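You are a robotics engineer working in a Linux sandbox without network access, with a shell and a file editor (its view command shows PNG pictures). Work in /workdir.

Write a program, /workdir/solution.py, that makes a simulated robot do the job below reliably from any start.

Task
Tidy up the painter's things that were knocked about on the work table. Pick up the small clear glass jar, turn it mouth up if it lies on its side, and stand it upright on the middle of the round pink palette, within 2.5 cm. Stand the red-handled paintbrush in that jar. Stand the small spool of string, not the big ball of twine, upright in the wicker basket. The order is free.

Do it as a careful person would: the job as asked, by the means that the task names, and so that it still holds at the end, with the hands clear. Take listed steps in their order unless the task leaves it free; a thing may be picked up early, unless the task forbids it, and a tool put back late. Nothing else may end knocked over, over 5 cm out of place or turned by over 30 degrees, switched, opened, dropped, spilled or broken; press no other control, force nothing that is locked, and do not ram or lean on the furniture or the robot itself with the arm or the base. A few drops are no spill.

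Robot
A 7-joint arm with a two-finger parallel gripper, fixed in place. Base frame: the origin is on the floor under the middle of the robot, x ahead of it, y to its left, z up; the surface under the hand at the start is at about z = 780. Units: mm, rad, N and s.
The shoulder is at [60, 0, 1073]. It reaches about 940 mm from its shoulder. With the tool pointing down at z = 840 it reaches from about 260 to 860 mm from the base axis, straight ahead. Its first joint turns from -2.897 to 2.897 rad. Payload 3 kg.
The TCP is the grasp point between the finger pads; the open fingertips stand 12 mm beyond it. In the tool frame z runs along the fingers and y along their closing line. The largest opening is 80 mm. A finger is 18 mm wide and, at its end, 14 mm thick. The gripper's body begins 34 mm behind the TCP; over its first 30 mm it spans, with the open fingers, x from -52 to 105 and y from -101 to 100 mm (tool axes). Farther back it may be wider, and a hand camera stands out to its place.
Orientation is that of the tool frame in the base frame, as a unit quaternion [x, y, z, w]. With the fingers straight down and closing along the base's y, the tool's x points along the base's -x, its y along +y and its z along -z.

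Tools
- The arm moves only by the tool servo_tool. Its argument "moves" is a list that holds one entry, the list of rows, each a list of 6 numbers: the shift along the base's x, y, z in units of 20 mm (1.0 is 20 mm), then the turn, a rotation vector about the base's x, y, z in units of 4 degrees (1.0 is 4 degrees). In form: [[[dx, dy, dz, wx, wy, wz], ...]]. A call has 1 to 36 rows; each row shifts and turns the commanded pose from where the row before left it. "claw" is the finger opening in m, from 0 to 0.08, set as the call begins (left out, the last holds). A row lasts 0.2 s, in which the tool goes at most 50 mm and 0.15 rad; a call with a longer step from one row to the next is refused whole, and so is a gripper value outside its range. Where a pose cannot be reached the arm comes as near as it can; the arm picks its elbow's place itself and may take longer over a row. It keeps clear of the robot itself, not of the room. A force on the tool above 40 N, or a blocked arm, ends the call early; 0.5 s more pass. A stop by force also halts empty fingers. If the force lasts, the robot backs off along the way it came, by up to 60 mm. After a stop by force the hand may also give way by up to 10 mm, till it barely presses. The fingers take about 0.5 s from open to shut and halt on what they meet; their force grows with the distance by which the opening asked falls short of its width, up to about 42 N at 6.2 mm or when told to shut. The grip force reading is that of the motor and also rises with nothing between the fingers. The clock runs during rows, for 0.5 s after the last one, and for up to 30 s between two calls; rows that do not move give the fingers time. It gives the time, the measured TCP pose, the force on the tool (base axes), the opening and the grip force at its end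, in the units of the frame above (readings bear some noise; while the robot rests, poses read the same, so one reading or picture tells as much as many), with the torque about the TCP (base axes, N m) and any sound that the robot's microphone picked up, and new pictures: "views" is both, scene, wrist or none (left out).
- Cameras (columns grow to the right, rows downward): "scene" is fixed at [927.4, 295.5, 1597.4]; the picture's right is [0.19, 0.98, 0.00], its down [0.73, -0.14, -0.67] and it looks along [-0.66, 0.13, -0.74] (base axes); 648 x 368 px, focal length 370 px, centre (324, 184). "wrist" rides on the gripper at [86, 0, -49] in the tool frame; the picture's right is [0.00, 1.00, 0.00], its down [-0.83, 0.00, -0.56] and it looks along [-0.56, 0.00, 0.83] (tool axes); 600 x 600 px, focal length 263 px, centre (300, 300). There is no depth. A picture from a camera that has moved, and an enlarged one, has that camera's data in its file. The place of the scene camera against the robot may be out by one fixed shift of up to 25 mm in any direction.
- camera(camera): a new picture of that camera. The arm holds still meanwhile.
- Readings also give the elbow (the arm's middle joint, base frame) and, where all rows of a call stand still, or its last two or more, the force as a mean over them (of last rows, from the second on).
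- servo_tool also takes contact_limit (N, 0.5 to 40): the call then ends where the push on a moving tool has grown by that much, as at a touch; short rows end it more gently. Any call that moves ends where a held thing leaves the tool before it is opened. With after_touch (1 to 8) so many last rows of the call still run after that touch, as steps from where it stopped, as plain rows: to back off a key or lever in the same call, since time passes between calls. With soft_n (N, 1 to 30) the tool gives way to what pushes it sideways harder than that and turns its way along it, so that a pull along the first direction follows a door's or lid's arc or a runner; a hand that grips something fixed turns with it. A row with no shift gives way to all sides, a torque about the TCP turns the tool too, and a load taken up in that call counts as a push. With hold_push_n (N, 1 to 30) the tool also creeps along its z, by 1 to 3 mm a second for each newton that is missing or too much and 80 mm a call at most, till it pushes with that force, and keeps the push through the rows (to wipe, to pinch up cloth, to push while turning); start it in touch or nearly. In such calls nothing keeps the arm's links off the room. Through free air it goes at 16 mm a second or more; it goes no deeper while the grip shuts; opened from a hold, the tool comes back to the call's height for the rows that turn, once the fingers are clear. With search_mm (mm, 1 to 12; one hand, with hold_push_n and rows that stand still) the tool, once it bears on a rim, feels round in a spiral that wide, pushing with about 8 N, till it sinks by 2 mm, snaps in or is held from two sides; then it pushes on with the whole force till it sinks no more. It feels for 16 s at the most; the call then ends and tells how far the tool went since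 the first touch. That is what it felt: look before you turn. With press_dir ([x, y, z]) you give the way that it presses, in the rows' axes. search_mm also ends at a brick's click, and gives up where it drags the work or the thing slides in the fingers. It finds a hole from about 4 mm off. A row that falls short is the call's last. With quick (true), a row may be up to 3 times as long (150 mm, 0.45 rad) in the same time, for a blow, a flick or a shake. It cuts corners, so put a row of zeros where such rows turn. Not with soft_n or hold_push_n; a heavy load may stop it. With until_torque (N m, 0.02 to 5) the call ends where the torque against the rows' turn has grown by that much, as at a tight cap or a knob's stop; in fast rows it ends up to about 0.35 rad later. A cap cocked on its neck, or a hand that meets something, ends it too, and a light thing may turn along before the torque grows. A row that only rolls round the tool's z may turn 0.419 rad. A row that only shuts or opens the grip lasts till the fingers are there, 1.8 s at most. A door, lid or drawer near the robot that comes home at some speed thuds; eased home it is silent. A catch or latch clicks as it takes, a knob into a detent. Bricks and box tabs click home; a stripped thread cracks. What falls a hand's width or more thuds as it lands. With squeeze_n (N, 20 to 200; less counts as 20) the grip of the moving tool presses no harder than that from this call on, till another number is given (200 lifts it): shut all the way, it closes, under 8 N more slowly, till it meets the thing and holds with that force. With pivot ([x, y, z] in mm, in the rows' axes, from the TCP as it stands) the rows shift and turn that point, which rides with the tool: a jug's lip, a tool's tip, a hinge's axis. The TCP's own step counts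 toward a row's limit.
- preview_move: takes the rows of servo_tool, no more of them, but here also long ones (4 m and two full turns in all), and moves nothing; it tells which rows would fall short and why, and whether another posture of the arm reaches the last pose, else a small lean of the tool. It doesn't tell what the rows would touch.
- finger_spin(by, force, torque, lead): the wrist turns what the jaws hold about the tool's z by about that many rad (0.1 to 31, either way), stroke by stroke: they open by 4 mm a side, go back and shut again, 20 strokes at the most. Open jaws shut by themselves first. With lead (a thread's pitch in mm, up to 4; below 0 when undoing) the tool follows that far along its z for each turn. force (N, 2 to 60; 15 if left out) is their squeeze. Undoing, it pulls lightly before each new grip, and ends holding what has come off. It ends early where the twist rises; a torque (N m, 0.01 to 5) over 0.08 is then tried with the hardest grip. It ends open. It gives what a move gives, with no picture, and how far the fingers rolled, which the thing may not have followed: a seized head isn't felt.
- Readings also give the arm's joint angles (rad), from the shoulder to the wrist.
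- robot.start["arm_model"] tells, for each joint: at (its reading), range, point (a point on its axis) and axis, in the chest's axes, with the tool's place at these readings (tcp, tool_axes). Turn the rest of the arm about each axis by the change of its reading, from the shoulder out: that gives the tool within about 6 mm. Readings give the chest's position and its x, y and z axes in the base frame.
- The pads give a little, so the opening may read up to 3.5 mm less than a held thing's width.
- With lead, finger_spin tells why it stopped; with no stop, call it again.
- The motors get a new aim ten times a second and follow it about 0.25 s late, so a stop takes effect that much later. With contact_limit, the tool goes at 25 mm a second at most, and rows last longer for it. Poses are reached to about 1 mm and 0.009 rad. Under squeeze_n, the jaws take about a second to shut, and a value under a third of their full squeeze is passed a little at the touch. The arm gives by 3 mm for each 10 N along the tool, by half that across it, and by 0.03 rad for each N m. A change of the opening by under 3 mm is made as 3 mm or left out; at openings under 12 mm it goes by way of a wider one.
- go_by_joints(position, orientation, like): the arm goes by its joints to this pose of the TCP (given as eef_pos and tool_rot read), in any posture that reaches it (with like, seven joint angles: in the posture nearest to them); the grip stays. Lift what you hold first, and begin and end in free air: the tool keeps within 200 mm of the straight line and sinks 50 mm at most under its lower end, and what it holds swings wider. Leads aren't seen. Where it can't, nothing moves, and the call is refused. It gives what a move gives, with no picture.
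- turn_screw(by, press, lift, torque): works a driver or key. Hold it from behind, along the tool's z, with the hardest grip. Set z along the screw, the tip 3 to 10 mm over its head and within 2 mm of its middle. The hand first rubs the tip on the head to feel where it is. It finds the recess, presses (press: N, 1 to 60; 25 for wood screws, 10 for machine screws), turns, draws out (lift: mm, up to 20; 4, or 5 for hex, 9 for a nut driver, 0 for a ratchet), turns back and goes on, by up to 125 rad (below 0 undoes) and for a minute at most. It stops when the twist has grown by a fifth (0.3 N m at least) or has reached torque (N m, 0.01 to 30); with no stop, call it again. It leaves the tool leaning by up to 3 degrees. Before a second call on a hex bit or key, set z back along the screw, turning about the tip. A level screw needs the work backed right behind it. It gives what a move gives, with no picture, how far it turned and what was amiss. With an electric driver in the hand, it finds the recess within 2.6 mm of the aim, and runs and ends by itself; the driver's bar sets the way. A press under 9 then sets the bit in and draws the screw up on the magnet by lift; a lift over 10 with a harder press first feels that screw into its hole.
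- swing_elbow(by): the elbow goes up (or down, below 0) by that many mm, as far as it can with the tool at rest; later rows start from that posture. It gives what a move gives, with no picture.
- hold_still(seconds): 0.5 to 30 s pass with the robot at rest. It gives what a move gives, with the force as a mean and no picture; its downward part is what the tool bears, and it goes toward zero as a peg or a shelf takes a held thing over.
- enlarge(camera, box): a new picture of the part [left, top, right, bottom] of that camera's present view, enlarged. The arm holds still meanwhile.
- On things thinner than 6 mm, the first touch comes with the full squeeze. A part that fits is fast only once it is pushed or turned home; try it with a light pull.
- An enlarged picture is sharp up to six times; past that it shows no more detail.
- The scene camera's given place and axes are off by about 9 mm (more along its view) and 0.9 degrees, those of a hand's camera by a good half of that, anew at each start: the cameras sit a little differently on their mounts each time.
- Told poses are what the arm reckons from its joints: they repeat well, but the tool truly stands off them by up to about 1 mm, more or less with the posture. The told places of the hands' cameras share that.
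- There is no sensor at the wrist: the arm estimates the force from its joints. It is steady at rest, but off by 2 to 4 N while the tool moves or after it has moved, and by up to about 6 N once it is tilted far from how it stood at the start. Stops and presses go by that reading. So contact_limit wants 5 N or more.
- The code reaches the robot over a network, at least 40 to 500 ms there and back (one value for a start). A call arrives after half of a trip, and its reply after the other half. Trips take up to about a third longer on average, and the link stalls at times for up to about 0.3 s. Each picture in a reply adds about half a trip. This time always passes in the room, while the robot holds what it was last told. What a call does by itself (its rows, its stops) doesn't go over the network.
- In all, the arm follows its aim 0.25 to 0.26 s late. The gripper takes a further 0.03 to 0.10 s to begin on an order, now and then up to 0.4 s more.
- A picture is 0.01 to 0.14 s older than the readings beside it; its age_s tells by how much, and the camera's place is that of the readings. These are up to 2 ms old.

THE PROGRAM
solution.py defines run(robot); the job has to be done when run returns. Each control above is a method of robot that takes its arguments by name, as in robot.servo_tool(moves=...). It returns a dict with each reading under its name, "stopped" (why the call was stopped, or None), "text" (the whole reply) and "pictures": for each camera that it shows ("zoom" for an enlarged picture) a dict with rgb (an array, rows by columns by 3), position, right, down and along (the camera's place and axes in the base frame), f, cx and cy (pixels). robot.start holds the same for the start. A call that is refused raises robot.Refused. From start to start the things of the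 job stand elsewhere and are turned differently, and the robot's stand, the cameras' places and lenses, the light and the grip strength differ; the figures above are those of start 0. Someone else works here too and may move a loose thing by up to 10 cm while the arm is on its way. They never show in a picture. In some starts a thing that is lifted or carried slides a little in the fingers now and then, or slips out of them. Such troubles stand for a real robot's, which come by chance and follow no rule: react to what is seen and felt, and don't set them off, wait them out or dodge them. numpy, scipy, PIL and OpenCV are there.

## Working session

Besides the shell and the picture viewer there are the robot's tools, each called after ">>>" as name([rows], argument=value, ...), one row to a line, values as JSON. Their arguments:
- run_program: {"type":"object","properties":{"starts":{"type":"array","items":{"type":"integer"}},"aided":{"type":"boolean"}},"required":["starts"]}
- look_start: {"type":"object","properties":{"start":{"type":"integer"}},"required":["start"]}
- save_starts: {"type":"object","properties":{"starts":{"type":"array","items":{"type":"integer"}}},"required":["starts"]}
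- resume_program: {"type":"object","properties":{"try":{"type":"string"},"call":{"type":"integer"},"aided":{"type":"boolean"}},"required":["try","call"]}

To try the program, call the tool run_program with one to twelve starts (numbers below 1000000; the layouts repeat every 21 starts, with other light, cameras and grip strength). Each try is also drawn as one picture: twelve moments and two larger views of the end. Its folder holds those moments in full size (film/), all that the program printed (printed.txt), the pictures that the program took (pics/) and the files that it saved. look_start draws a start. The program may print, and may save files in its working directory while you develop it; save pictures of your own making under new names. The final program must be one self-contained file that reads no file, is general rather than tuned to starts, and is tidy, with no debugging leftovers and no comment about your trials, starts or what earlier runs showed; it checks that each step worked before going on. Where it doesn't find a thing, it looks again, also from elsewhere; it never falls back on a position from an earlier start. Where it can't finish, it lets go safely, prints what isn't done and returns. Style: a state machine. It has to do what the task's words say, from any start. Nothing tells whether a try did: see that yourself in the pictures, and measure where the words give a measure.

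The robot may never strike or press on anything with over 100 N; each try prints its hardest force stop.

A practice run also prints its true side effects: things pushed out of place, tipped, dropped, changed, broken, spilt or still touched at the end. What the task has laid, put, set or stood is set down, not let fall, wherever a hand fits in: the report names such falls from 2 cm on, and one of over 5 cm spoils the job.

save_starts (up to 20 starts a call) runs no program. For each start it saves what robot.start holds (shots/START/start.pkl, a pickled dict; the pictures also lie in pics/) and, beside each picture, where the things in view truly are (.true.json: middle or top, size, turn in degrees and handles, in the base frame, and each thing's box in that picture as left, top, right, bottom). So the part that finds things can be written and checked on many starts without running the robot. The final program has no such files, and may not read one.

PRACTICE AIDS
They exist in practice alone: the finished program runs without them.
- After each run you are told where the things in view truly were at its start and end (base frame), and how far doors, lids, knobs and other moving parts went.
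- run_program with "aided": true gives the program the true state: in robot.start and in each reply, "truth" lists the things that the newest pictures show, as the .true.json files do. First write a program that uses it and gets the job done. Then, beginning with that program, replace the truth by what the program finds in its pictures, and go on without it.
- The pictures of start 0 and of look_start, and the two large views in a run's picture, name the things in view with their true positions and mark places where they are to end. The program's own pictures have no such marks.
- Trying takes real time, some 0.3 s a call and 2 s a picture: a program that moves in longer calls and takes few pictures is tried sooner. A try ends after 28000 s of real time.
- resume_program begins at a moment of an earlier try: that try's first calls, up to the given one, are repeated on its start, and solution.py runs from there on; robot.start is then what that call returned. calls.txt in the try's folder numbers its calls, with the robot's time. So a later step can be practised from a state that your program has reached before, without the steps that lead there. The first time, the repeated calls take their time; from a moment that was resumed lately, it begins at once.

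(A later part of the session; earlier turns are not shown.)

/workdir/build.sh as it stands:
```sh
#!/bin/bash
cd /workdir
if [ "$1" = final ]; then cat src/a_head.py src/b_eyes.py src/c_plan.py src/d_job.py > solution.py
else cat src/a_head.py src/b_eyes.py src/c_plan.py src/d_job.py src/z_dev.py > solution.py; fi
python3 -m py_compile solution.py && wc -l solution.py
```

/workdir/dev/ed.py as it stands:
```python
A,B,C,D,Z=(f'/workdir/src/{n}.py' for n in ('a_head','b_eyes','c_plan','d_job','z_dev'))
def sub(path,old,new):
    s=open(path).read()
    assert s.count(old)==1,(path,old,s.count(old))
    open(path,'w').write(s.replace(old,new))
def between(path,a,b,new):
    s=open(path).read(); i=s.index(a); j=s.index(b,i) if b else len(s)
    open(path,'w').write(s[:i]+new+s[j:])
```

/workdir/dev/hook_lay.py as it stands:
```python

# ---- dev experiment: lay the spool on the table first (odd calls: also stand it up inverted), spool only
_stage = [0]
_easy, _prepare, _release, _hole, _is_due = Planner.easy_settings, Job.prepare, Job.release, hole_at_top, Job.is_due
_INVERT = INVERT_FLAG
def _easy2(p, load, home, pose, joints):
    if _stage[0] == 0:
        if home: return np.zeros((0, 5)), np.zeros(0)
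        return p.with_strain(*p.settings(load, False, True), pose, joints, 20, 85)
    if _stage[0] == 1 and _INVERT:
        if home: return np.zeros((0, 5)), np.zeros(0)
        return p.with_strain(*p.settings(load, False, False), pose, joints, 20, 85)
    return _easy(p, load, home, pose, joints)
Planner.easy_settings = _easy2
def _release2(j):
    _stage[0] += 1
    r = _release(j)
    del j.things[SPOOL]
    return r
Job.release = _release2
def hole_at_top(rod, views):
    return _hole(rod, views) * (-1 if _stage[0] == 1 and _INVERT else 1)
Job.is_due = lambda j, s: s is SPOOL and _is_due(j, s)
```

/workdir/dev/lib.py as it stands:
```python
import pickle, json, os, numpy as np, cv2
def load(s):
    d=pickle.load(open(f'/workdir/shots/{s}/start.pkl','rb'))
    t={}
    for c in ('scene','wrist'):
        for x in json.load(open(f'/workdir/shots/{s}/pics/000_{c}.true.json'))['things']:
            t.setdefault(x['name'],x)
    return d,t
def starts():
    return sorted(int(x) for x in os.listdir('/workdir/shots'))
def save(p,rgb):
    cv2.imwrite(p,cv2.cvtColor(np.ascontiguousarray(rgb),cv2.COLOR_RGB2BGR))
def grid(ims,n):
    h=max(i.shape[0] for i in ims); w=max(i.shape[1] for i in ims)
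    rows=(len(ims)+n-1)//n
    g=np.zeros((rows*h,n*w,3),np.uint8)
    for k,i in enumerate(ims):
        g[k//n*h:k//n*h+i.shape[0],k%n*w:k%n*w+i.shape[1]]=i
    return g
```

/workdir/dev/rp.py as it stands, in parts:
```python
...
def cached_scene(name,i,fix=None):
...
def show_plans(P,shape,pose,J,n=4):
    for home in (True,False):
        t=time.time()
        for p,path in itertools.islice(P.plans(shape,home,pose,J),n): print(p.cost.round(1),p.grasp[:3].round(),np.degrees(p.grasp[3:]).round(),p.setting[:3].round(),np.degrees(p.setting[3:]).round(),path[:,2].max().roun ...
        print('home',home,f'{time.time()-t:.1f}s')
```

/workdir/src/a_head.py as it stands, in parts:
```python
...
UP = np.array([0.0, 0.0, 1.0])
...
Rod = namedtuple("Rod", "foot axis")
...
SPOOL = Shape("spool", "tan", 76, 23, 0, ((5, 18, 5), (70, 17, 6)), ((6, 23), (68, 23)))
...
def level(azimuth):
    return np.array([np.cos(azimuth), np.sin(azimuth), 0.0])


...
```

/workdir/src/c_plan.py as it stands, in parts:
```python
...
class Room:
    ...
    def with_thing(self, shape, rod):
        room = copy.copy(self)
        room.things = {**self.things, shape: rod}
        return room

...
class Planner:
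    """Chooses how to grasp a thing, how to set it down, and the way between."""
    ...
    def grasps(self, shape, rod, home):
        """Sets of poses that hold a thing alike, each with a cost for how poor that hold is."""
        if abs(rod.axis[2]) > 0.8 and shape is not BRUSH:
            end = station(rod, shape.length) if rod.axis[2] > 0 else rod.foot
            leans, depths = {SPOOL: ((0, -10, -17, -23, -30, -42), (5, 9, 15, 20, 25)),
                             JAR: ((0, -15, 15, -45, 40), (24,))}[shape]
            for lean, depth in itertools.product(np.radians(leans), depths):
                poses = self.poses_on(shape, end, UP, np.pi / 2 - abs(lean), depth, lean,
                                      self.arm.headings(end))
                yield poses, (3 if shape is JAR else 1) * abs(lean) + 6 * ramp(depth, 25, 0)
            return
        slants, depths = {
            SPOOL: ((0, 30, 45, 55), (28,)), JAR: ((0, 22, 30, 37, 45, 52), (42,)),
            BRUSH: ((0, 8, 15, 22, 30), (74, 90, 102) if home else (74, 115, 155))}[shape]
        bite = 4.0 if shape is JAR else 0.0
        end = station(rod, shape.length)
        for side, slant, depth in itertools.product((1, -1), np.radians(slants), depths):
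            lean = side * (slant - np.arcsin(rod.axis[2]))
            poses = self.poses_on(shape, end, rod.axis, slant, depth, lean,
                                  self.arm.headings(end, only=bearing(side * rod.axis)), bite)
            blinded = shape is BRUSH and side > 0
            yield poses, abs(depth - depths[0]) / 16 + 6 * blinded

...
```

>>> run_program(starts=[21,22,24,25,26,27], aided=true)

```text
start 21: the program ran to its end; ended at 329 s after 112 calls; force stops 0; side effects: none; picture: runs/027_start21/film.png
truly, at the start (base frame, mm): brush jar middle [398.0, 378.0, 811.0], turned -140.0 degrees; round palette middle [308.0, 499.0, 786.0], turned 6.0 degrees; string spool middle [227.0, 614.0, 818.0], turned 28.0 degrees; wicker basket top [594.0, 641.0, 786.0], turned -30.0 degrees; wash brush middle [137.0, 431.0, 786.0], turned -48.0 degrees; wash brush jar top [425.0, 350.0, 810.0], turned -140.0 degrees; twine ball middle [478.0, 285.0, 829.0], turned 135.0 degrees; wicker basket middle [594.0, 641.0, 830.0], turned -30.0 degrees
truly, at the end (base frame, mm): brush jar middle [398.0, 378.0, 811.0], turned -140.0 degrees; round palette middle [308.0, 499.0, 786.0], turned 6.0 degrees; string spool middle [227.0, 614.0, 818.0], turned 28.0 degrees; wicker basket top [594.0, 641.0, 786.0], turned -30.0 degrees; wash brush middle [137.0, 431.0, 786.0], turned -48.0 degrees; wash brush jar top [425.0, 350.0, 810.0], turned -140.0 degrees; card set middle [158.0, 769.0, 828.0], turned 162.0 degrees; card set middle [150.0, 768.0, 825.0], turned 157.0 degrees; card set middle [148.0, 764.0, 822.0], turned 165.0 degrees; card set middle [143.0, 762.0, 819.0], turned 153.0 degrees; card set middle [138.0, 764.0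, 816.0], turned 161.0 degrees; paperback book middle [161.0, 747.0, 797.0], turned 155.0 degrees; class timetable middle [184.0, 795.0, 808.0], its own corners [[291.0, 828.0, 791.0], [134.0, 894.0, 789.0], [77.0, 760.0, 814.0], [234.0, 694.0, 814.0]], 100% lying open; twine offcut middle [-31.0, 681.0, 782.0]; card packet middle [303.0, 877.0, 789.0], turned 171.0 degrees; drawing pad middle [321.0, 874.0, 785.0], turned 145.0 degrees
truly, parts that move: stickered laptop lid turns from 0 (shut) to 135 (open) degrees: 107 at the start, 107 to 107 on the way, 107 at the end
Not done: the spool does not stand in the basket; the jar does not stand on the middle of the palette; the brush does not stand in the jar

start 22: the program ran to its end; ended at 357 s after 112 calls; force stops 0; side effects: none; picture: runs/027_start22/film.png
truly, at the start (base frame, mm): brush jar middle [434.0, 343.0, 811.0], turned -140.0 degrees; round palette middle [260.0, 446.0, 786.0], turned -103.0 degrees; string spool middle [361.0, 560.0, 818.0], turned -178.0 degrees; wicker basket top [657.0, 633.0, 786.0], turned 75.0 degrees; wash brush middle [291.0, 197.0, 786.0], turned -44.0 degrees; wash brush jar top [461.0, 315.0, 810.0], turned -140.0 degrees
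truly, at the end (base frame, mm): brush jar middle [434.0, 343.0, 811.0], turned -140.0 degrees; round palette middle [260.0, 446.0, 786.0], turned -103.0 degrees; string spool middle [361.0, 560.0, 818.0], turned -178.0 degrees; wicker basket top [657.0, 633.0, 786.0], turned 75.0 degrees; wash brush middle [291.0, 197.0, 786.0], turned -44.0 degrees; wash brush jar top [461.0, 315.0, 810.0], turned -140.0 degrees; card set middle [193.0, 734.0, 828.0], turned 162.0 degrees; card set middle [186.0, 732.0, 825.0], turned 157.0 degrees; card set middle [183.0, 729.0, 822.0], turned 165.0 degrees; card set middle [178.0, 727.0, 819.0], turned 153.0 degrees; paperback book middle [197.0, 712.0, 797.0], turned 155.0 degrees; class timetable middle [220.0, 760.0, 808.0], its own corners [[326.0, 793.0, 791.0], [169.0, 859.0, 789.0], [113.0, 725.0, 814.0], [269.0, 659.0, 814.0]], 100% lying open; card set middle [174.0, 729.0, 816.0], turned 161.0 degrees; card packet middle [338.0, 842.0, 789.0], turned 171.0 degrees; red folder middle [366.0, 830.0, 782.0], turned 149.0 degrees; drawing pad middle [356.0, 838.0, 785.0], turned 145.0 degrees
truly, parts that move: stickered laptop lid turns from 0 (shut) to 135 (open) degrees: 107 at the start, 107 to 107 on the way, 107 at the end
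Not done: the spool does not stand in the basket; the jar does not stand on the middle of the palette; the brush does not stand in the jar

start 24: the program ran to its end; ended at 373 s after 112 calls; force stops 0; side effects: none; picture: runs/027_start24/film.png
truly, at the start (base frame, mm): brush jar middle [549.0, -64.0, 811.0], turned 175.0 degrees; round palette middle [491.0, 259.0, 786.0], turned 179.0 degrees; string spool middle [329.0, 474.0, 818.0], turned -59.0 degrees; wicker basket top [911.0, -13.0, 786.0], turned 101.0 degrees; wash brush middle [380.0, -7.0, 786.0], turned 175.0 degrees; wash brush jar top [548.0, -103.0, 810.0], turned 175.0 degrees; card set middle [655.0, 382.0, 828.0], turned 117.0 degrees; card set middle [649.0, 387.0, 825.0], turned 112.0 degrees; card set middle [645.0, 386.0, 822.0], turned 120.0 degrees; card set middle [640.0, 388.0, 819.0], turned 108.0 degrees; card set middle [638.0, 393.0, 816.0], turned 116.0 degrees; paperback book middle [643.0, 364.0, 797.0], turned 110.0 degrees
truly, at the end (base frame, mm): brush jar middle [549.0, -64.0, 811.0], turned 175.0 degrees; round palette middle [491.0, 259.0, 786.0], turned 179.0 degrees; string spool middle [329.0, 474.0, 818.0], turned -59.0 degrees; wicker basket top [911.0, -13.0, 786.0], turned 101.0 degrees; wash brush middle [380.0, -7.0, 786.0], turned 175.0 degrees; empty envelope middle [469.0, 687.0, 785.0], its own corners [[548.0, 691.0, 788.0], [493.0, 762.0, 790.0], [391.0, 682.0, 780.0], [446.0, 611.0, 780.0]], 100% lying open; gift tag middle [492.0, 672.0, 786.0], turned 150.0 degrees; twine offcut middle [460.0, 454.0, 782.0]; card sleeve middle [530.0, 713.0, 788.0], turned 146.0 degrees; filled envelope middle [548.0, 758.0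, 785.0], turned 138.0 degrees; filled envelope middle [561.0, 772.0, 782.0], turned 130.0 degrees; card set middle [640.0, 388.0, 819.0], turned 108.0 degrees
truly, parts that move: stickered laptop lid turns from 0 (shut) to 135 (open) degrees: 107 at the start, 107 to 107 on the way, 107 at the end
Not done: the spool does not stand in the basket; the jar does not stand on the middle of the palette; the brush does not stand in the jar

start 25: the program ran to its end; ended at 340 s after 112 calls; force stops 0; side effects: none; picture: runs/027_start25/film.png
truly, at the start (base frame, mm): brush jar middle [481.0, -14.0, 811.0], turned 4.0 degrees; round palette middle [517.0, 239.0, 786.0], turned -17.0 degrees; string spool middle [338.0, 304.0, 818.0], turned -31.0 degrees; wicker basket top [869.0, 56.0, 786.0], turned -20.0 degrees; wash brush middle [423.0, 66.0, 786.0], turned 26.0 degrees; wash brush jar top [481.0, -52.0, 810.0], turned 4.0 degrees; twine ball middle [490.0, -136.0, 829.0], turned 90.0 degrees
truly, at the end (base frame, mm): brush jar middle [481.0, -14.0, 811.0], turned 4.0 degrees; round palette middle [517.0, 239.0, 786.0], turned -17.0 degrees; string spool middle [338.0, 304.0, 818.0], turned -31.0 degrees; wicker basket top [869.0, 56.0, 786.0], turned -20.0 degrees; wash brush middle [423.0, 66.0, 786.0], turned 26.0 degrees; wash brush jar top [481.0, -52.0, 810.0], turned 4.0 degrees; twine offcut middle [410.0, 504.0, 782.0]; card set middle [588.0, 443.0, 816.0], turned 116.0 degrees; card set middle [590.0, 438.0, 819.0], turned 108.0 degrees; card set middle [595.0, 436.0, 822.0], turned 120.0 degrees; card set middle [599.0, 437.0, 825.0], turned 112.0 degrees; card set middle [605.0, 432.0, 828.0], turned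 117.0 degrees; paperback book middle [593.0, 414.0, 797.0], turned 110.0 degrees; gift tag middle [442.0, 722.0, 786.0], turned 150.0 degrees; empty envelope middle [419.0, 737.0, 785.0], its own corners [[498.0, 741.0, 788.0], [443.0, 812.0, 790.0], [341.0, 732.0, 780.0], [396.0, 661.0, 780.0]], 100% lying open; class timetable middle [643.0, 432.0, 808.0], its own corners [[741.0, 380.0, 791.0], [677.0, 537.0, 789.0], [542.0, 483.0, 814.0], [606.0, 325.0, 814.0]], 100% lying open
truly, parts that move: stickered laptop lid turns from 0 (shut) to 135 (open) degrees: 107 at the start, 107 to 107 on the way, 107 at the end
Not done: the spool does not stand in the basket; the jar does not stand on the middle of the palette; the brush does not stand in the jar

start 26: the program ran to its end; ended at 328 s after 112 calls; force stops 0; side effects: none; picture: runs/027_start26/film.png
truly, at the start (base frame, mm): brush jar middle [378.0, -398.0, 811.0], turned 130.0 degrees; round palette middle [523.0, -223.0, 786.0], turned -2.0 degrees; string spool middle [595.0, 133.0, 818.0], turned 155.0 degrees; wicker basket top [668.0, -565.0, 786.0], turned -121.0 degrees; wash brush middle [445.0, -300.0, 786.0], turned -46.0 degrees; wash brush jar top [350.0, -425.0, 810.0], turned 130.0 degrees; twine ball middle [285.0, -478.0, 829.0], turned 45.0 degrees
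truly, at the end (base frame, mm): brush jar middle [378.0, -398.0, 811.0], turned 130.0 degrees; round palette middle [523.0, -223.0, 786.0], turned -2.0 degrees; string spool middle [595.0, 133.0, 818.0], turned 155.0 degrees; wicker basket top [668.0, -565.0, 786.0], turned -121.0 degrees; wash brush middle [445.0, -300.0, 786.0], turned -46.0 degrees; wash brush jar top [350.0, -425.0, 810.0], turned 130.0 degrees; empty envelope middle [853.0, 189.0, 785.0], its own corners [[912.0, 136.0, 788.0], [923.0, 226.0, 790.0], [794.0, 241.0, 780.0], [783.0, 152.0, 780.0]], 100% lying open; gift tag middle [859.0, 163.0, 786.0], turned 105.0 degrees; twine offcut middle [681.0, 31.0, 782.0]; card sleeve middle [914.0, 164.0, 788.0], turned 101.0 degrees; filled envelope middle [959.0, 183.0, 785.0], turned 93.0 degrees; filled envelope middle [978.0, 184.0, 782.0], turned 85.0 degrees; card set middle [762.0, -143.0, 819.0], turned 63.0 degrees; card set middle [764.0, -148.0, 822.0], turned 75.0 degrees
truly, parts that move: stickered laptop lid turns from 0 (shut) to 135 (open) degrees: 107 at the start, 107 to 107 on the way, 107 at the end
Not done: the spool does not stand in the basket; the jar does not stand on the middle of the palette; the brush does not stand in the jar

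start 27: the program ran to its end; ended at 321 s after 112 calls; force stops 0; side effects: none; picture: runs/027_start27/film.png
truly, at the start (base frame, mm): brush jar middle [499.0, -64.0, 811.0], turned 175.0 degrees; round palette middle [523.0, 79.0, 786.0], turned 3.0 degrees; string spool middle [462.0, 307.0, 818.0], turned 175.0 degrees; wicker basket top [965.0, 14.0, 786.0], turned -2.0 degrees; wash brush middle [369.0, -14.0, 786.0], turned -110.0 degrees; wash brush jar top [498.0, -103.0, 810.0], turned 175.0 degrees; card set middle [605.0, 382.0, 828.0], turned 117.0 degrees; card set middle [599.0, 387.0, 825.0], turned 112.0 degrees; card set middle [595.0, 386.0, 822.0], turned 120.0 degrees; card set middle [590.0, 388.0, 819.0], turned 108.0 degrees; card set middle [588.0, 393.0, 816.0], turned 116.0 degrees; paperback book middle [593.0, 364.0, 797.0], turned 110.0 degrees; class timetable middle [643.0, 382.0, 808.0], its own corners [[741.0, 330.0, 791.0], [677.0, 487.0, 789.0], [542.0, 433.0, 814.0], [606.0, 275.0, 814.0]], 100% lying open; twine offcut middle [410.0, 454.0, 782.0]
truly, at the end (base frame, mm): brush jar middle [499.0, -64.0, 811.0], turned 175.0 degrees; round palette middle [523.0, 79.0, 786.0], turned 3.0 degrees; string spool middle [462.0, 307.0, 818.0], turned 175.0 degrees; wicker basket top [965.0, 14.0, 786.0], turned -2.0 degrees; wash brush middle [369.0, -14.0, 786.0], turned -110.0 degrees; wash brush jar top [498.0, -103.0, 810.0], turned 175.0 degrees; twine offcut middle [410.0, 454.0, 782.0]; card set middle [588.0, 393.0, 816.0], turned 116.0 degrees; card set middle [590.0, 388.0, 819.0], turned 108.0 degrees; card set middle [595.0, 386.0, 822.0], turned 120.0 degrees; card set middle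 [599.0, 387.0, 825.0], turned 112.0 degrees; card set middle [605.0, 382.0, 828.0], turned 117.0 degrees; paperback book middle [593.0, 364.0, 797.0], turned 110.0 degrees; class timetable middle [643.0, 382.0, 808.0], its own corners [[741.0, 330.0, 791.0], [677.0, 487.0, 789.0], [542.0, 433.0, 814.0], [606.0, 275.0, 814.0]], 100% lying open; gift tag middle [442.0, 672.0, 786.0], turned 150.0 degrees; empty envelope middle [419.0, 687.0, 785.0], its own corners [[498.0, 691.0, 788.0], [443.0, 762.0, 790.0], [341.0, 682.0, 780.0], [396.0, 611.0, 780.0]], 100% lying open
truly, parts that move: stickered laptop lid turns from 0 (shut) to 135 (open) degrees: 107 at the start, 107 to 107 on the way, 107 at the end
Not done: the spool does not stand in the basket; the jar does not stand on the middle of the palette; the brush does not stand in the jar
```

```bash
cd /workdir && dev/sum.sh 027_start | cut -c1-200
```

```text
===== 027_start21
PREP#24 no plan
PREP#24 no plan
INSP#24 search basket 0.37 seen 1.6 [594. 660. 830.] [0. 0. 1.] err [-0.38 19.45] tiltNone
PREP#32 no plan
PREP#32 no plan
INSP#32 search basket 0.91 seen 1.7 [586. 636. 830.] [0. 0. 1.] err [-7.8 -5.39] tiltNone
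PREP#40 no plan
PREP#40 no plan
PREP#48 no plan
PREP#48 no plan
INSP#48 search basket 0.41 seen 1.6 [610. 635. 830.] [0. 0. 1.] err [15.63 -6.04] tiltNone
PREP#56 no plan
PREP#56 no plan
PREP#64 no plan
PREP#64 no plan
PREP#72 no plan
PREP#72 no plan
INSP#72 search basket 0.88 seen 1.6 [601. 639. 830.] [0. 0. 1.] err [7.34 -1.88] tiltNone
PREP#80 no plan
PREP#80 no plan
INSP#80 search basket 0.40 seen 1.9 [579. 631. 830.] [0. 0. 1.] err [-15.39 -9.98] tiltNone
PREP#88 no plan
PREP#88 no plan
PREP#96 no plan
PREP#96 no plan
PREP#104 no plan
PREP#104 no plan
INSP#104 search basket 0.87 seen 1.9 [587. 637. 830.] [0. 0. 1.] err [-7.33 -4.19] tiltNone
PREP#112 no plan
PREP#112 no plan | tops
===== 027_start22
INSP#16 search basket 0.37 seen 1.9 [652. 615. 830.] [0. 0. 1.] err [-5.43 -17.78] tiltNone
PREP#24 no plan
PREP#24 no plan
PREP#32 no plan
PREP#32 no plan
INSP#32 search basket 0.56 seen 1.7 [673. 637. 830.] [0. 0. 1.] err [15.72 3.6] tiltNone
PREP#40 no plan
PREP#40 no plan
INSP#40 search basket 0.27 seen 1.8 [650. 614. 830.] [0. 0. 1.] err [-6.52 -19.5] tiltNone
PREP#48 no plan
PREP#48 no plan
PREP#56 no plan
PREP#56 no plan
INSP#56 search basket 0.29 seen 1.8 [653. 611. 830.] [0. 0. 1.] err [-4.11 -22.22] tiltNone
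PREP#64 no plan
PREP#64 no plan
INSP#64 search basket 0.35 seen 1.8 [652. 617. 830.] [0. 0. 1.] err [-4.61 -16.37] tiltNone
PREP#72 no plan
PREP#72 no plan
PREP#80 no plan
PREP#80 no plan
INSP#80 search basket 0.29 seen 1.9 [652. 611. 830.] [0. 0. 1.] err [-4.71 -21.87] tiltNone
PREP#88 no plan
PREP#88 no plan
INSP#88 search basket 0.31 seen 1.8 [656. 616. 830.] [0. 0. 1.] err [-1.06 -17.09] tiltNone
PREP#96 no plan
PREP#96 no plan
PREP#104 no plan
PREP#104 no plan
INSP#104 search basket 0.31 seen 1.9 [648. 614. 830.] [0. 0. 1.] err [-8.59 -19.32] tiltNone
PREP#112 no plan
PREP#112 no plan | tops
===== 027_start24
PREP#24 no plan
PREP#24 no plan
PREP#32 no plan
PREP#32 no plan
INSP#32 search basket 0.23 seen 1.6 [931. -31. 830.] [0. 0. 1.] err [20.06 -18.17] tiltNone
PREP#40 no plan
PREP#40 no plan
PREP#48 no plan
PREP#48 no plan
INSP#48 search basket 0.26 seen 1.6 [935. 2. 830.] [0. 0. 1.] err [24.06 15.02] tiltNone
PREP#56 no plan
PREP#56 no plan
PREP#64 no plan
PREP#64 no plan
INSP#64 search basket 0.35 seen 1.8 [893. -21. 830.] [0. 0. 1.] err [-17.57 -8.47] tiltNone
PREP#72 no plan
PREP#72 no plan
INSP#72 search basket 0.71 seen 1.6 [914. -25. 830.] [0. 0. 1.] err [2.71 -11.8] tiltNone
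PREP#80 no plan
PREP#80 no plan
PREP#88 no plan
PREP#88 no plan
PREP#96 no plan
PREP#96 no plan
INSP#96 search basket 0.28 seen 1.6 [928. -41. 830.] [0. 0. 1.] err [16.71 -27.88] tiltNone
PREP#104 no plan
PREP#104 no plan
PREP#112 no plan
PREP#112 no plan | tops
===== 027_start25
INSP#16 search basket 0.78 seen 1.9 [858. 52. 830.] [0. 0. 1.] err [-10.92 -4.32] tiltNone
PREP#24 no plan
PREP#24 no plan
PREP#32 no plan
PREP#32 no plan
INSP#32 search basket 0.34 seen 1.7 [850. 61. 830.] [0. 0. 1.] err [-18.71 4.91] tiltNone
PREP#40 no plan
PREP#40 no plan
INSP#40 search basket 0.26 seen 1.7 [859. 99. 830.] [0. 0. 1.] err [-9.98 43.33] tiltNone
PREP#48 no plan
PREP#48 no plan
PREP#56 no plan
PREP#56 no plan
INSP#56 search basket 0.17 seen 1.8 [843. 63. 830.] [0. 0. 1.] err [-25.6 6.99] tiltNone
PREP#64 no plan
PREP#64 no plan
INSP#64 search basket 0.28 seen 1.7 [869. 94. 830.] [0. 0. 1.] err [-0.31 38.36] tiltNone
PREP#72 no plan
PREP#72 no plan
PREP#80 no plan
PREP#80 no plan
INSP#80 search basket 0.15 seen 1.8 [844. 64. 830.] [0. 0. 1.] err [-24.93 7.78] tiltNone
PREP#88 no plan
PREP#88 no plan
INSP#88 search basket 0.30 seen 1.8 [854. 47. 830.] [0. 0. 1.] err [-15.11 -9.01] tiltNone
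PREP#96 no plan
PREP#96 no plan
INSP#96 search basket 0.87 seen 1.6 [871. 48. 830.] [0. 0. 1.] err [1.56 -8.26] tiltNone
PREP#104 no plan
PREP#104 no plan
INSP#104 search basket 0.22 seen 1.7 [872. 20. 830.] [0. 0. 1.] err [3.07 -35.74] tiltNone
PREP#112 no plan
PREP#112 no plan | tops
===== 027_start26
PREP#24 no plan
PREP#24 no plan
INSP#24 search basket 0.67 seen 1.8 [657. -566. 830.] [0. 0. 1.] err [-10.8 -1.08] tiltNone
PREP#32 no plan
PREP#32 no plan
INSP#32 search basket 0.90 seen 1.7 [666. -558. 830.] [0. 0. 1.] err [-2.11 7.3] tiltNone
PREP#40 no plan
PREP#40 no plan
INSP#40 search basket 0.19 seen 1.8 [626. -560. 830.] [0. 0. 1.] err [-41.69 4.97] tiltNone
PREP#48 no plan
PREP#48 no plan
INSP#48 search basket 0.24 seen 1.7 [657. -596. 830.] [0. 0. 1.] err [-11.37 -31.4] tiltNone
PREP#56 no plan
PREP#56 no plan
INSP#56 search basket 0.26 seen 1.9 [653. -551. 830.] [0. 0. 1.] err [-14.53 13.91] tiltNone
PREP#64 no plan
PREP#64 no plan
INSP#64 search basket 0.31 seen 1.8 [671. -596. 830.] [0. 0. 1.] err [2.7 -30.7] tiltNone
PREP#72 no plan
PREP#72 no plan
PREP#80 no plan
PREP#80 no plan
INSP#80 search basket 0.27 seen 1.9 [652. -554. 830.] [0. 0. 1.] err [-15.93 10.71] tiltNone
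PREP#88 no plan
PREP#88 no plan
INSP#88 search basket 0.33 seen 1.8 [701. -561. 830.] [0. 0. 1.] err [32.7 4.13] tiltNone
PREP#96 no plan
PREP#96 no plan
PREP#104 no plan
PREP#104 no plan
INSP#104 search basket 0.24 seen 1.9 [646. -592. 830.] [0. 0. 1.] err [-22.14 -26.97] tiltNone
PREP#112 no plan
PREP#112 no plan | tops
===== 027_start27
PREP#24 no plan
PREP#24 no plan
INSP#24 search basket 0.42 seen 1.8 [970. -4. 830.] [0. 0. 1.] err [4.51 -18.03] tiltNone
PREP#32 no plan
PREP#32 no plan
PREP#40 no plan
PREP#40 no plan
PREP#48 no plan
PREP#48 no plan
PREP#56 no plan
PREP#56 no plan
PREP#64 no plan
PREP#64 no plan
INSP#64 search basket 0.91 seen 2.0 [957. 11. 830.] [0. 0. 1.] err [-7.79 -3.04] tiltNone
PREP#72 no plan
PREP#72 no plan
PREP#80 no plan
PREP#80 no plan
PREP#88 no plan
PREP#88 no plan
PREP#96 no plan
PREP#96 no plan
PREP#104 no plan
PREP#104 no plan
INSP#104 search basket 0.92 seen 2.0 [972. 12. 830.] [0. 0. 1.] err [7.3 -1.72] tiltNone
PREP#112 no plan
PREP#112 no plan | tops
```

```bash
cd /workdir && cat > /tmp/e3.py <<'E'
exec(open('/workdir/dev/ed.py').read())
sub(C,"{SPOOL: ((0, -10, -17, -23, -30, -42), (5, 9, 15, 20, 25)),","{SPOOL: ((0, -10, -17, -23, -30, -42, 42), (5, 9, 15, 20, 25)),")
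E
python3 /tmp/e3.py; cat > /tmp/t8.py <<'E'
exec(open('/workdir/dev/rp.py').read())
for name in ('027_start21','027_start24','027_start26'):
    P,pose,J=cached_scene(name,0); r=P.room.things[SPOOL]
    print(name,'inverted'); show_plans(Planner(P.arm,P.room.with_thing(SPOOL,Rod(r.foot+76*UP,-UP))),SPOOL,pose,J,2)
    for a in (0,1.6,3.1,4.7):
        print('lying',a); show_plans(Planner(P.arm,P.room.with_thing(SPOOL,Rod(r.foot+23*UP-38*level(a),level(a)))),SPOOL,pose,J,1)
E
python3 /tmp/t8.py
```

```text
027_start21 inverted
home True 1.1s
24.8 [227. 614. 835.] [344.  42.] [-30. 617. 803.] [351. -48.] 1140.0 1661.0
25.7 [227. 614. 841.] [344.  42.] [-36. 618. 803.] [351. -48.] 1140.0 1659.0
home False 4.7s
lying 0
home True 0.2s
11.5 [243. 614. 803.] [360.  30.] [147. 574. 834.] [351. -60.] 1140.0 1809.0
home False 3.5s
lying 1.6
home True 0.1s
19.3 [227. 624. 803.] [272.  -0.] [-23. 613. 803.] [366.   0.] 1140.0 1307.0
home False 1.9s
lying 3.1
home True 0.1s
22.1 [217. 615. 803.] [358.  -0.] [-23. 613. 803.] [366.   0.] 1140.0 1476.0
home False 1.7s
lying 4.7
home True 0.2s
12.1 [227. 598. 803.] [269.  30.] [-13. 614. 834.] [158. -60.] 1140.0 1907.0
home False 2.8s
027_start24 inverted
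home True 1.0s
23.8 [328. 474. 835.] [285.  42.] [422. 423. 803.] [142. -48.] 1140.0 1969.0
24.2 [328. 474. 835.] [285.  42.] [421. 383. 803.] [139. -48.] 1140.0 1981.0
home False 4.9s
lying 0
home True 0.3s
10.1 [344. 474. 803.] [360.  30.] [408. 394. 834.] [378. -60.] 1140.0 2162.0
home False 3.1s
lying 1.6
home True 0.2s
9.9 [328. 491. 803.] [272. -45.] [408. 394. 835.] [303.  45.] 1140.0 1409.0
home False 2.7s
lying 3.1
home True 0.2s
10.5 [312. 474. 803.] [358. -55.] [408. 394. 834.] [393.  35.] 1140.0 2222.0
home False 2.6s
lying 4.7
home True 0.3s
11.0 [328. 458. 803.] [269.  30.] [608. 114. 834.] [311. -60.] 1140.0 1684.0
home False 3.1s
027_start26 inverted
home True 1.1s
22.4 [596. 134. 835.] [269.  42.] [596. -43. 803.] [ 88. -48.] 1140.0 2261.0
23.2 [596. 134. 841.] [269.  42.] [595. -49. 803.] [ 88. -48.] 1140.0 2258.0
home False 3.8s
lying 0
home True 0.2s
8.8 [612. 134. 803.] [360.  30.] [596. -26. 834.] [311. -60.] 1140.0 2407.0
home False 2.4s
lying 1.6
home True 0.2s
8.1 [596. 151. 803.] [272. -45.] [596. -26. 835.] [282.  45.] 1140.0 1706.0
home False 2.5s
lying 3.1
home True 0.3s
8.6 [579. 134. 803.] [358. -45.] [596. -26. 835.] [356.  45.] 1140.0 2501.0
home False 2.5s
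lying 4.7
home True 0.2s
8.7 [596. 118. 803.] [269.  30.] [596. -26. 834.] [326. -60.] 1140.0 2035.0
home False 2.6s
```

```bash
cd /workdir && ./build.sh && sed 's/INVERT_FLAG/True/' dev/hook_lay.py >> solution.py && python3 -m py_compile solution.py
```

```text
1855 solution.py
```

>>> run_program(starts=[21,24,25,26], aided=true)

```text
start 21: the program ran to its end; ended at 598 s after 283 calls; force stops 0; side effects: none; picture: runs/028_start21/film.png
truly, at the start (base frame, mm): brush jar middle [398.0, 378.0, 811.0], turned -140.0 degrees; round palette middle [308.0, 499.0, 786.0], turned 6.0 degrees; string spool middle [227.0, 614.0, 818.0], turned 28.0 degrees; wicker basket top [594.0, 641.0, 786.0], turned -30.0 degrees; wash brush middle [137.0, 431.0, 786.0], turned -48.0 degrees; wash brush jar top [425.0, 350.0, 810.0], turned -140.0 degrees; twine ball middle [478.0, 285.0, 829.0], turned 135.0 degrees; wicker basket middle [594.0, 641.0, 830.0], turned -30.0 degrees
truly, at the end (base frame, mm): brush jar middle [398.0, 378.0, 811.0], turned -140.0 degrees; round palette middle [308.0, 499.0, 786.0], turned 6.0 degrees; string spool middle [594.0, 640.0, 824.0], turned 82.0 degrees; wicker basket top [594.0, 641.0, 786.0], turned -31.0 degrees; wash brush middle [137.0, 431.0, 786.0], turned -48.0 degrees; wash brush jar top [425.0, 350.0, 810.0], turned -140.0 degrees
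truly, parts that move: stickered laptop lid turns from 0 (shut) to 135 (open) degrees: 107 at the start, 107 to 107 on the way, 107 at the end
carry was interrupted: stopped in row 20: the held thing left the tool; the commanded pose is now the measured one
Not done: the jar does not stand on the middle of the palette; the brush does not stand in the jar

start 24: the program ran to its end; ended at 594 s after 242 calls; force stops 0; side effects: twine spool tipped; picture: runs/028_start24/film.png
truly, at the start (base frame, mm): brush jar middle [549.0, -64.0, 811.0], turned 175.0 degrees; round palette middle [491.0, 259.0, 786.0], turned 179.0 degrees; string spool middle [329.0, 474.0, 818.0], turned -59.0 degrees; wicker basket top [911.0, -13.0, 786.0], turned 101.0 degrees; wash brush middle [380.0, -7.0, 786.0], turned 175.0 degrees; wash brush jar top [548.0, -103.0, 810.0], turned 175.0 degrees; card set middle [655.0, 382.0, 828.0], turned 117.0 degrees; card set middle [649.0, 387.0, 825.0], turned 112.0 degrees; card set middle [645.0, 386.0, 822.0], turned 120.0 degrees; card set middle [640.0, 388.0, 819.0], turned 108.0 degrees; card set middle [638.0, 393.0, 816.0], turned 116.0 degrees; paperback book middle [643.0, 364.0, 797.0], turned 110.0 degrees
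truly, at the end (base frame, mm): brush jar middle [549.0, -64.0, 811.0], turned 175.0 degrees; round palette middle [491.0, 259.0, 786.0], turned 179.0 degrees; string spool middle [413.0, 424.0, 803.0], turned -128.0 degrees; wicker basket top [911.0, -13.0, 786.0], turned 101.0 degrees; wash brush middle [380.0, -7.0, 786.0], turned 175.0 degrees; card set middle [649.0, 387.0, 825.0], turned 112.0 degrees; card set middle [655.0, 382.0, 828.0], turned 117.0 degrees; card set middle [645.0, 386.0, 822.0], turned 120.0 degrees; card set middle [640.0, 388.0, 819.0], turned 108.0 degrees; card set middle [638.0, 393.0, 816.0], turned 116.0 degrees; paperback book middle [643.0, 364.0, 797.0], turned 110.0 degrees; class timetable middle [693.0, 382.0, 808.0], its own corners [[791.0, 330.0, 791.0], [727.0, 487.0, 789.0], [592.0, 433.0, 814.0], [656.0, 275.0, 814.0]], 100% lying open; twine offcut middle [460.0, 454.0, 782.0]; card packet middle [834.0, 356.0, 789.0], turned 126.0 degrees; drawing pad middle [845.0, 341.0, 785.0], turned 100.0 degrees; red folder middle [846.0, 329.0, 782.0], turned 104.0 degrees
truly, parts that move: stickered laptop lid turns from 0 (shut) to 135 (open) degrees: 107 at the start, 107 to 107 on the way, 107 at the end
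carry was interrupted: stopped in row 18: the held thing left the tool; the commanded pose is now the measured one
align was interrupted: no way to set it down
carry was interrupted: no way to set it down
carry was interrupted: no way to set it down
Not done: the spool does not stand in the basket; the jar does not stand on the middle of the palette; the brush does not stand in the jar

start 25: the program ran to its end; ended at 455 s after 191 calls; force stops 0; side effects: twine spool tipped; picture: runs/028_start25/film.png
truly, at the start (base frame, mm): brush jar middle [481.0, -14.0, 811.0], turned 4.0 degrees; round palette middle [517.0, 239.0, 786.0], turned -17.0 degrees; string spool middle [338.0, 304.0, 818.0], turned -31.0 degrees; wicker basket top [869.0, 56.0, 786.0], turned -20.0 degrees; wash brush middle [423.0, 66.0, 786.0], turned 26.0 degrees; wash brush jar top [481.0, -52.0, 810.0], turned 4.0 degrees; twine ball middle [490.0, -136.0, 829.0], turned 90.0 degrees
truly, at the end (base frame, mm): brush jar middle [481.0, -14.0, 811.0], turned 4.0 degrees; round palette middle [517.0, 239.0, 786.0], turned -17.0 degrees; string spool middle [387.0, 401.0, 802.0], turned -144.0 degrees; wicker basket top [869.0, 56.0, 786.0], turned -20.0 degrees; wash brush middle [423.0, 66.0, 786.0], turned 26.0 degrees; wash brush jar top [481.0, -52.0, 810.0], turned 4.0 degrees; card set middle [590.0, 438.0, 819.0], turned 108.0 degrees; card set middle [595.0, 436.0, 822.0], turned 120.0 degrees; card set middle [599.0, 437.0, 825.0], turned 112.0 degrees; card set middle [588.0, 443.0, 816.0], turned 116.0 degrees; card set middle [605.0, 432.0, 828.0], turned 117.0 degrees; paperback book middle [593.0, 414.0, 797.0], turned 110.0 degrees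; twine offcut middle [410.0, 504.0, 782.0]; class timetable middle [643.0, 432.0, 808.0], its own corners [[741.0, 380.0, 791.0], [677.0, 537.0, 789.0], [542.0, 483.0, 814.0], [606.0, 325.0, 814.0]], 100% lying open; gift tag middle [442.0, 722.0, 786.0], turned 150.0 degrees; card packet middle [784.0, 406.0, 789.0], turned 126.0 degrees
truly, parts that move: stickered laptop lid turns from 0 (shut) to 135 (open) degrees: 107 at the start, 107 to 107 on the way, 107 at the end
Not done: the spool does not stand in the basket; the jar does not stand on the middle of the palette; the brush does not stand in the jar

start 26: the program ran to its end; ended at 564 s after 264 calls; force stops 0; side effects: none; picture: runs/028_start26/film.png
truly, at the start (base frame, mm): brush jar middle [378.0, -398.0, 811.0], turned 130.0 degrees; round palette middle [523.0, -223.0, 786.0], turned -2.0 degrees; string spool middle [595.0, 133.0, 818.0], turned 155.0 degrees; wicker basket top [668.0, -565.0, 786.0], turned -121.0 degrees; wash brush middle [445.0, -300.0, 786.0], turned -46.0 degrees; wash brush jar top [350.0, -425.0, 810.0], turned 130.0 degrees; twine ball middle [285.0, -478.0, 829.0], turned 45.0 degrees
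truly, at the end (base frame, mm): brush jar middle [378.0, -398.0, 811.0], turned 130.0 degrees; round palette middle [523.0, -223.0, 786.0], turned -2.0 degrees; string spool middle [671.0, -564.0, 824.0], turned 100.0 degrees; wash brush middle [445.0, -300.0, 786.0], turned -46.0 degrees; wash brush jar top [350.0, -425.0, 810.0], turned 130.0 degrees; twine offcut middle [681.0, 31.0, 782.0]
truly, parts that move: stickered laptop lid turns from 0 (shut) to 135 (open) degrees: 107 at the start, 107 to 107 on the way, 107 at the end
carry was interrupted: the arm fell short
carry was interrupted: no way to set it down
carry was interrupted: no way to set it down
carry was interrupted: no way to set it down
carry was interrupted: no way to set it down
put_back was interrupted: stopped in row 17: the held thing left the tool; the commanded pose is now the measured one
recover was interrupted: the arm fell short
carry was interrupted: stopped in row 6: the held thing left the tool; the commanded pose is now the measured one
Not done: the jar does not stand on the middle of the palette; the brush does not stand in the jar
```

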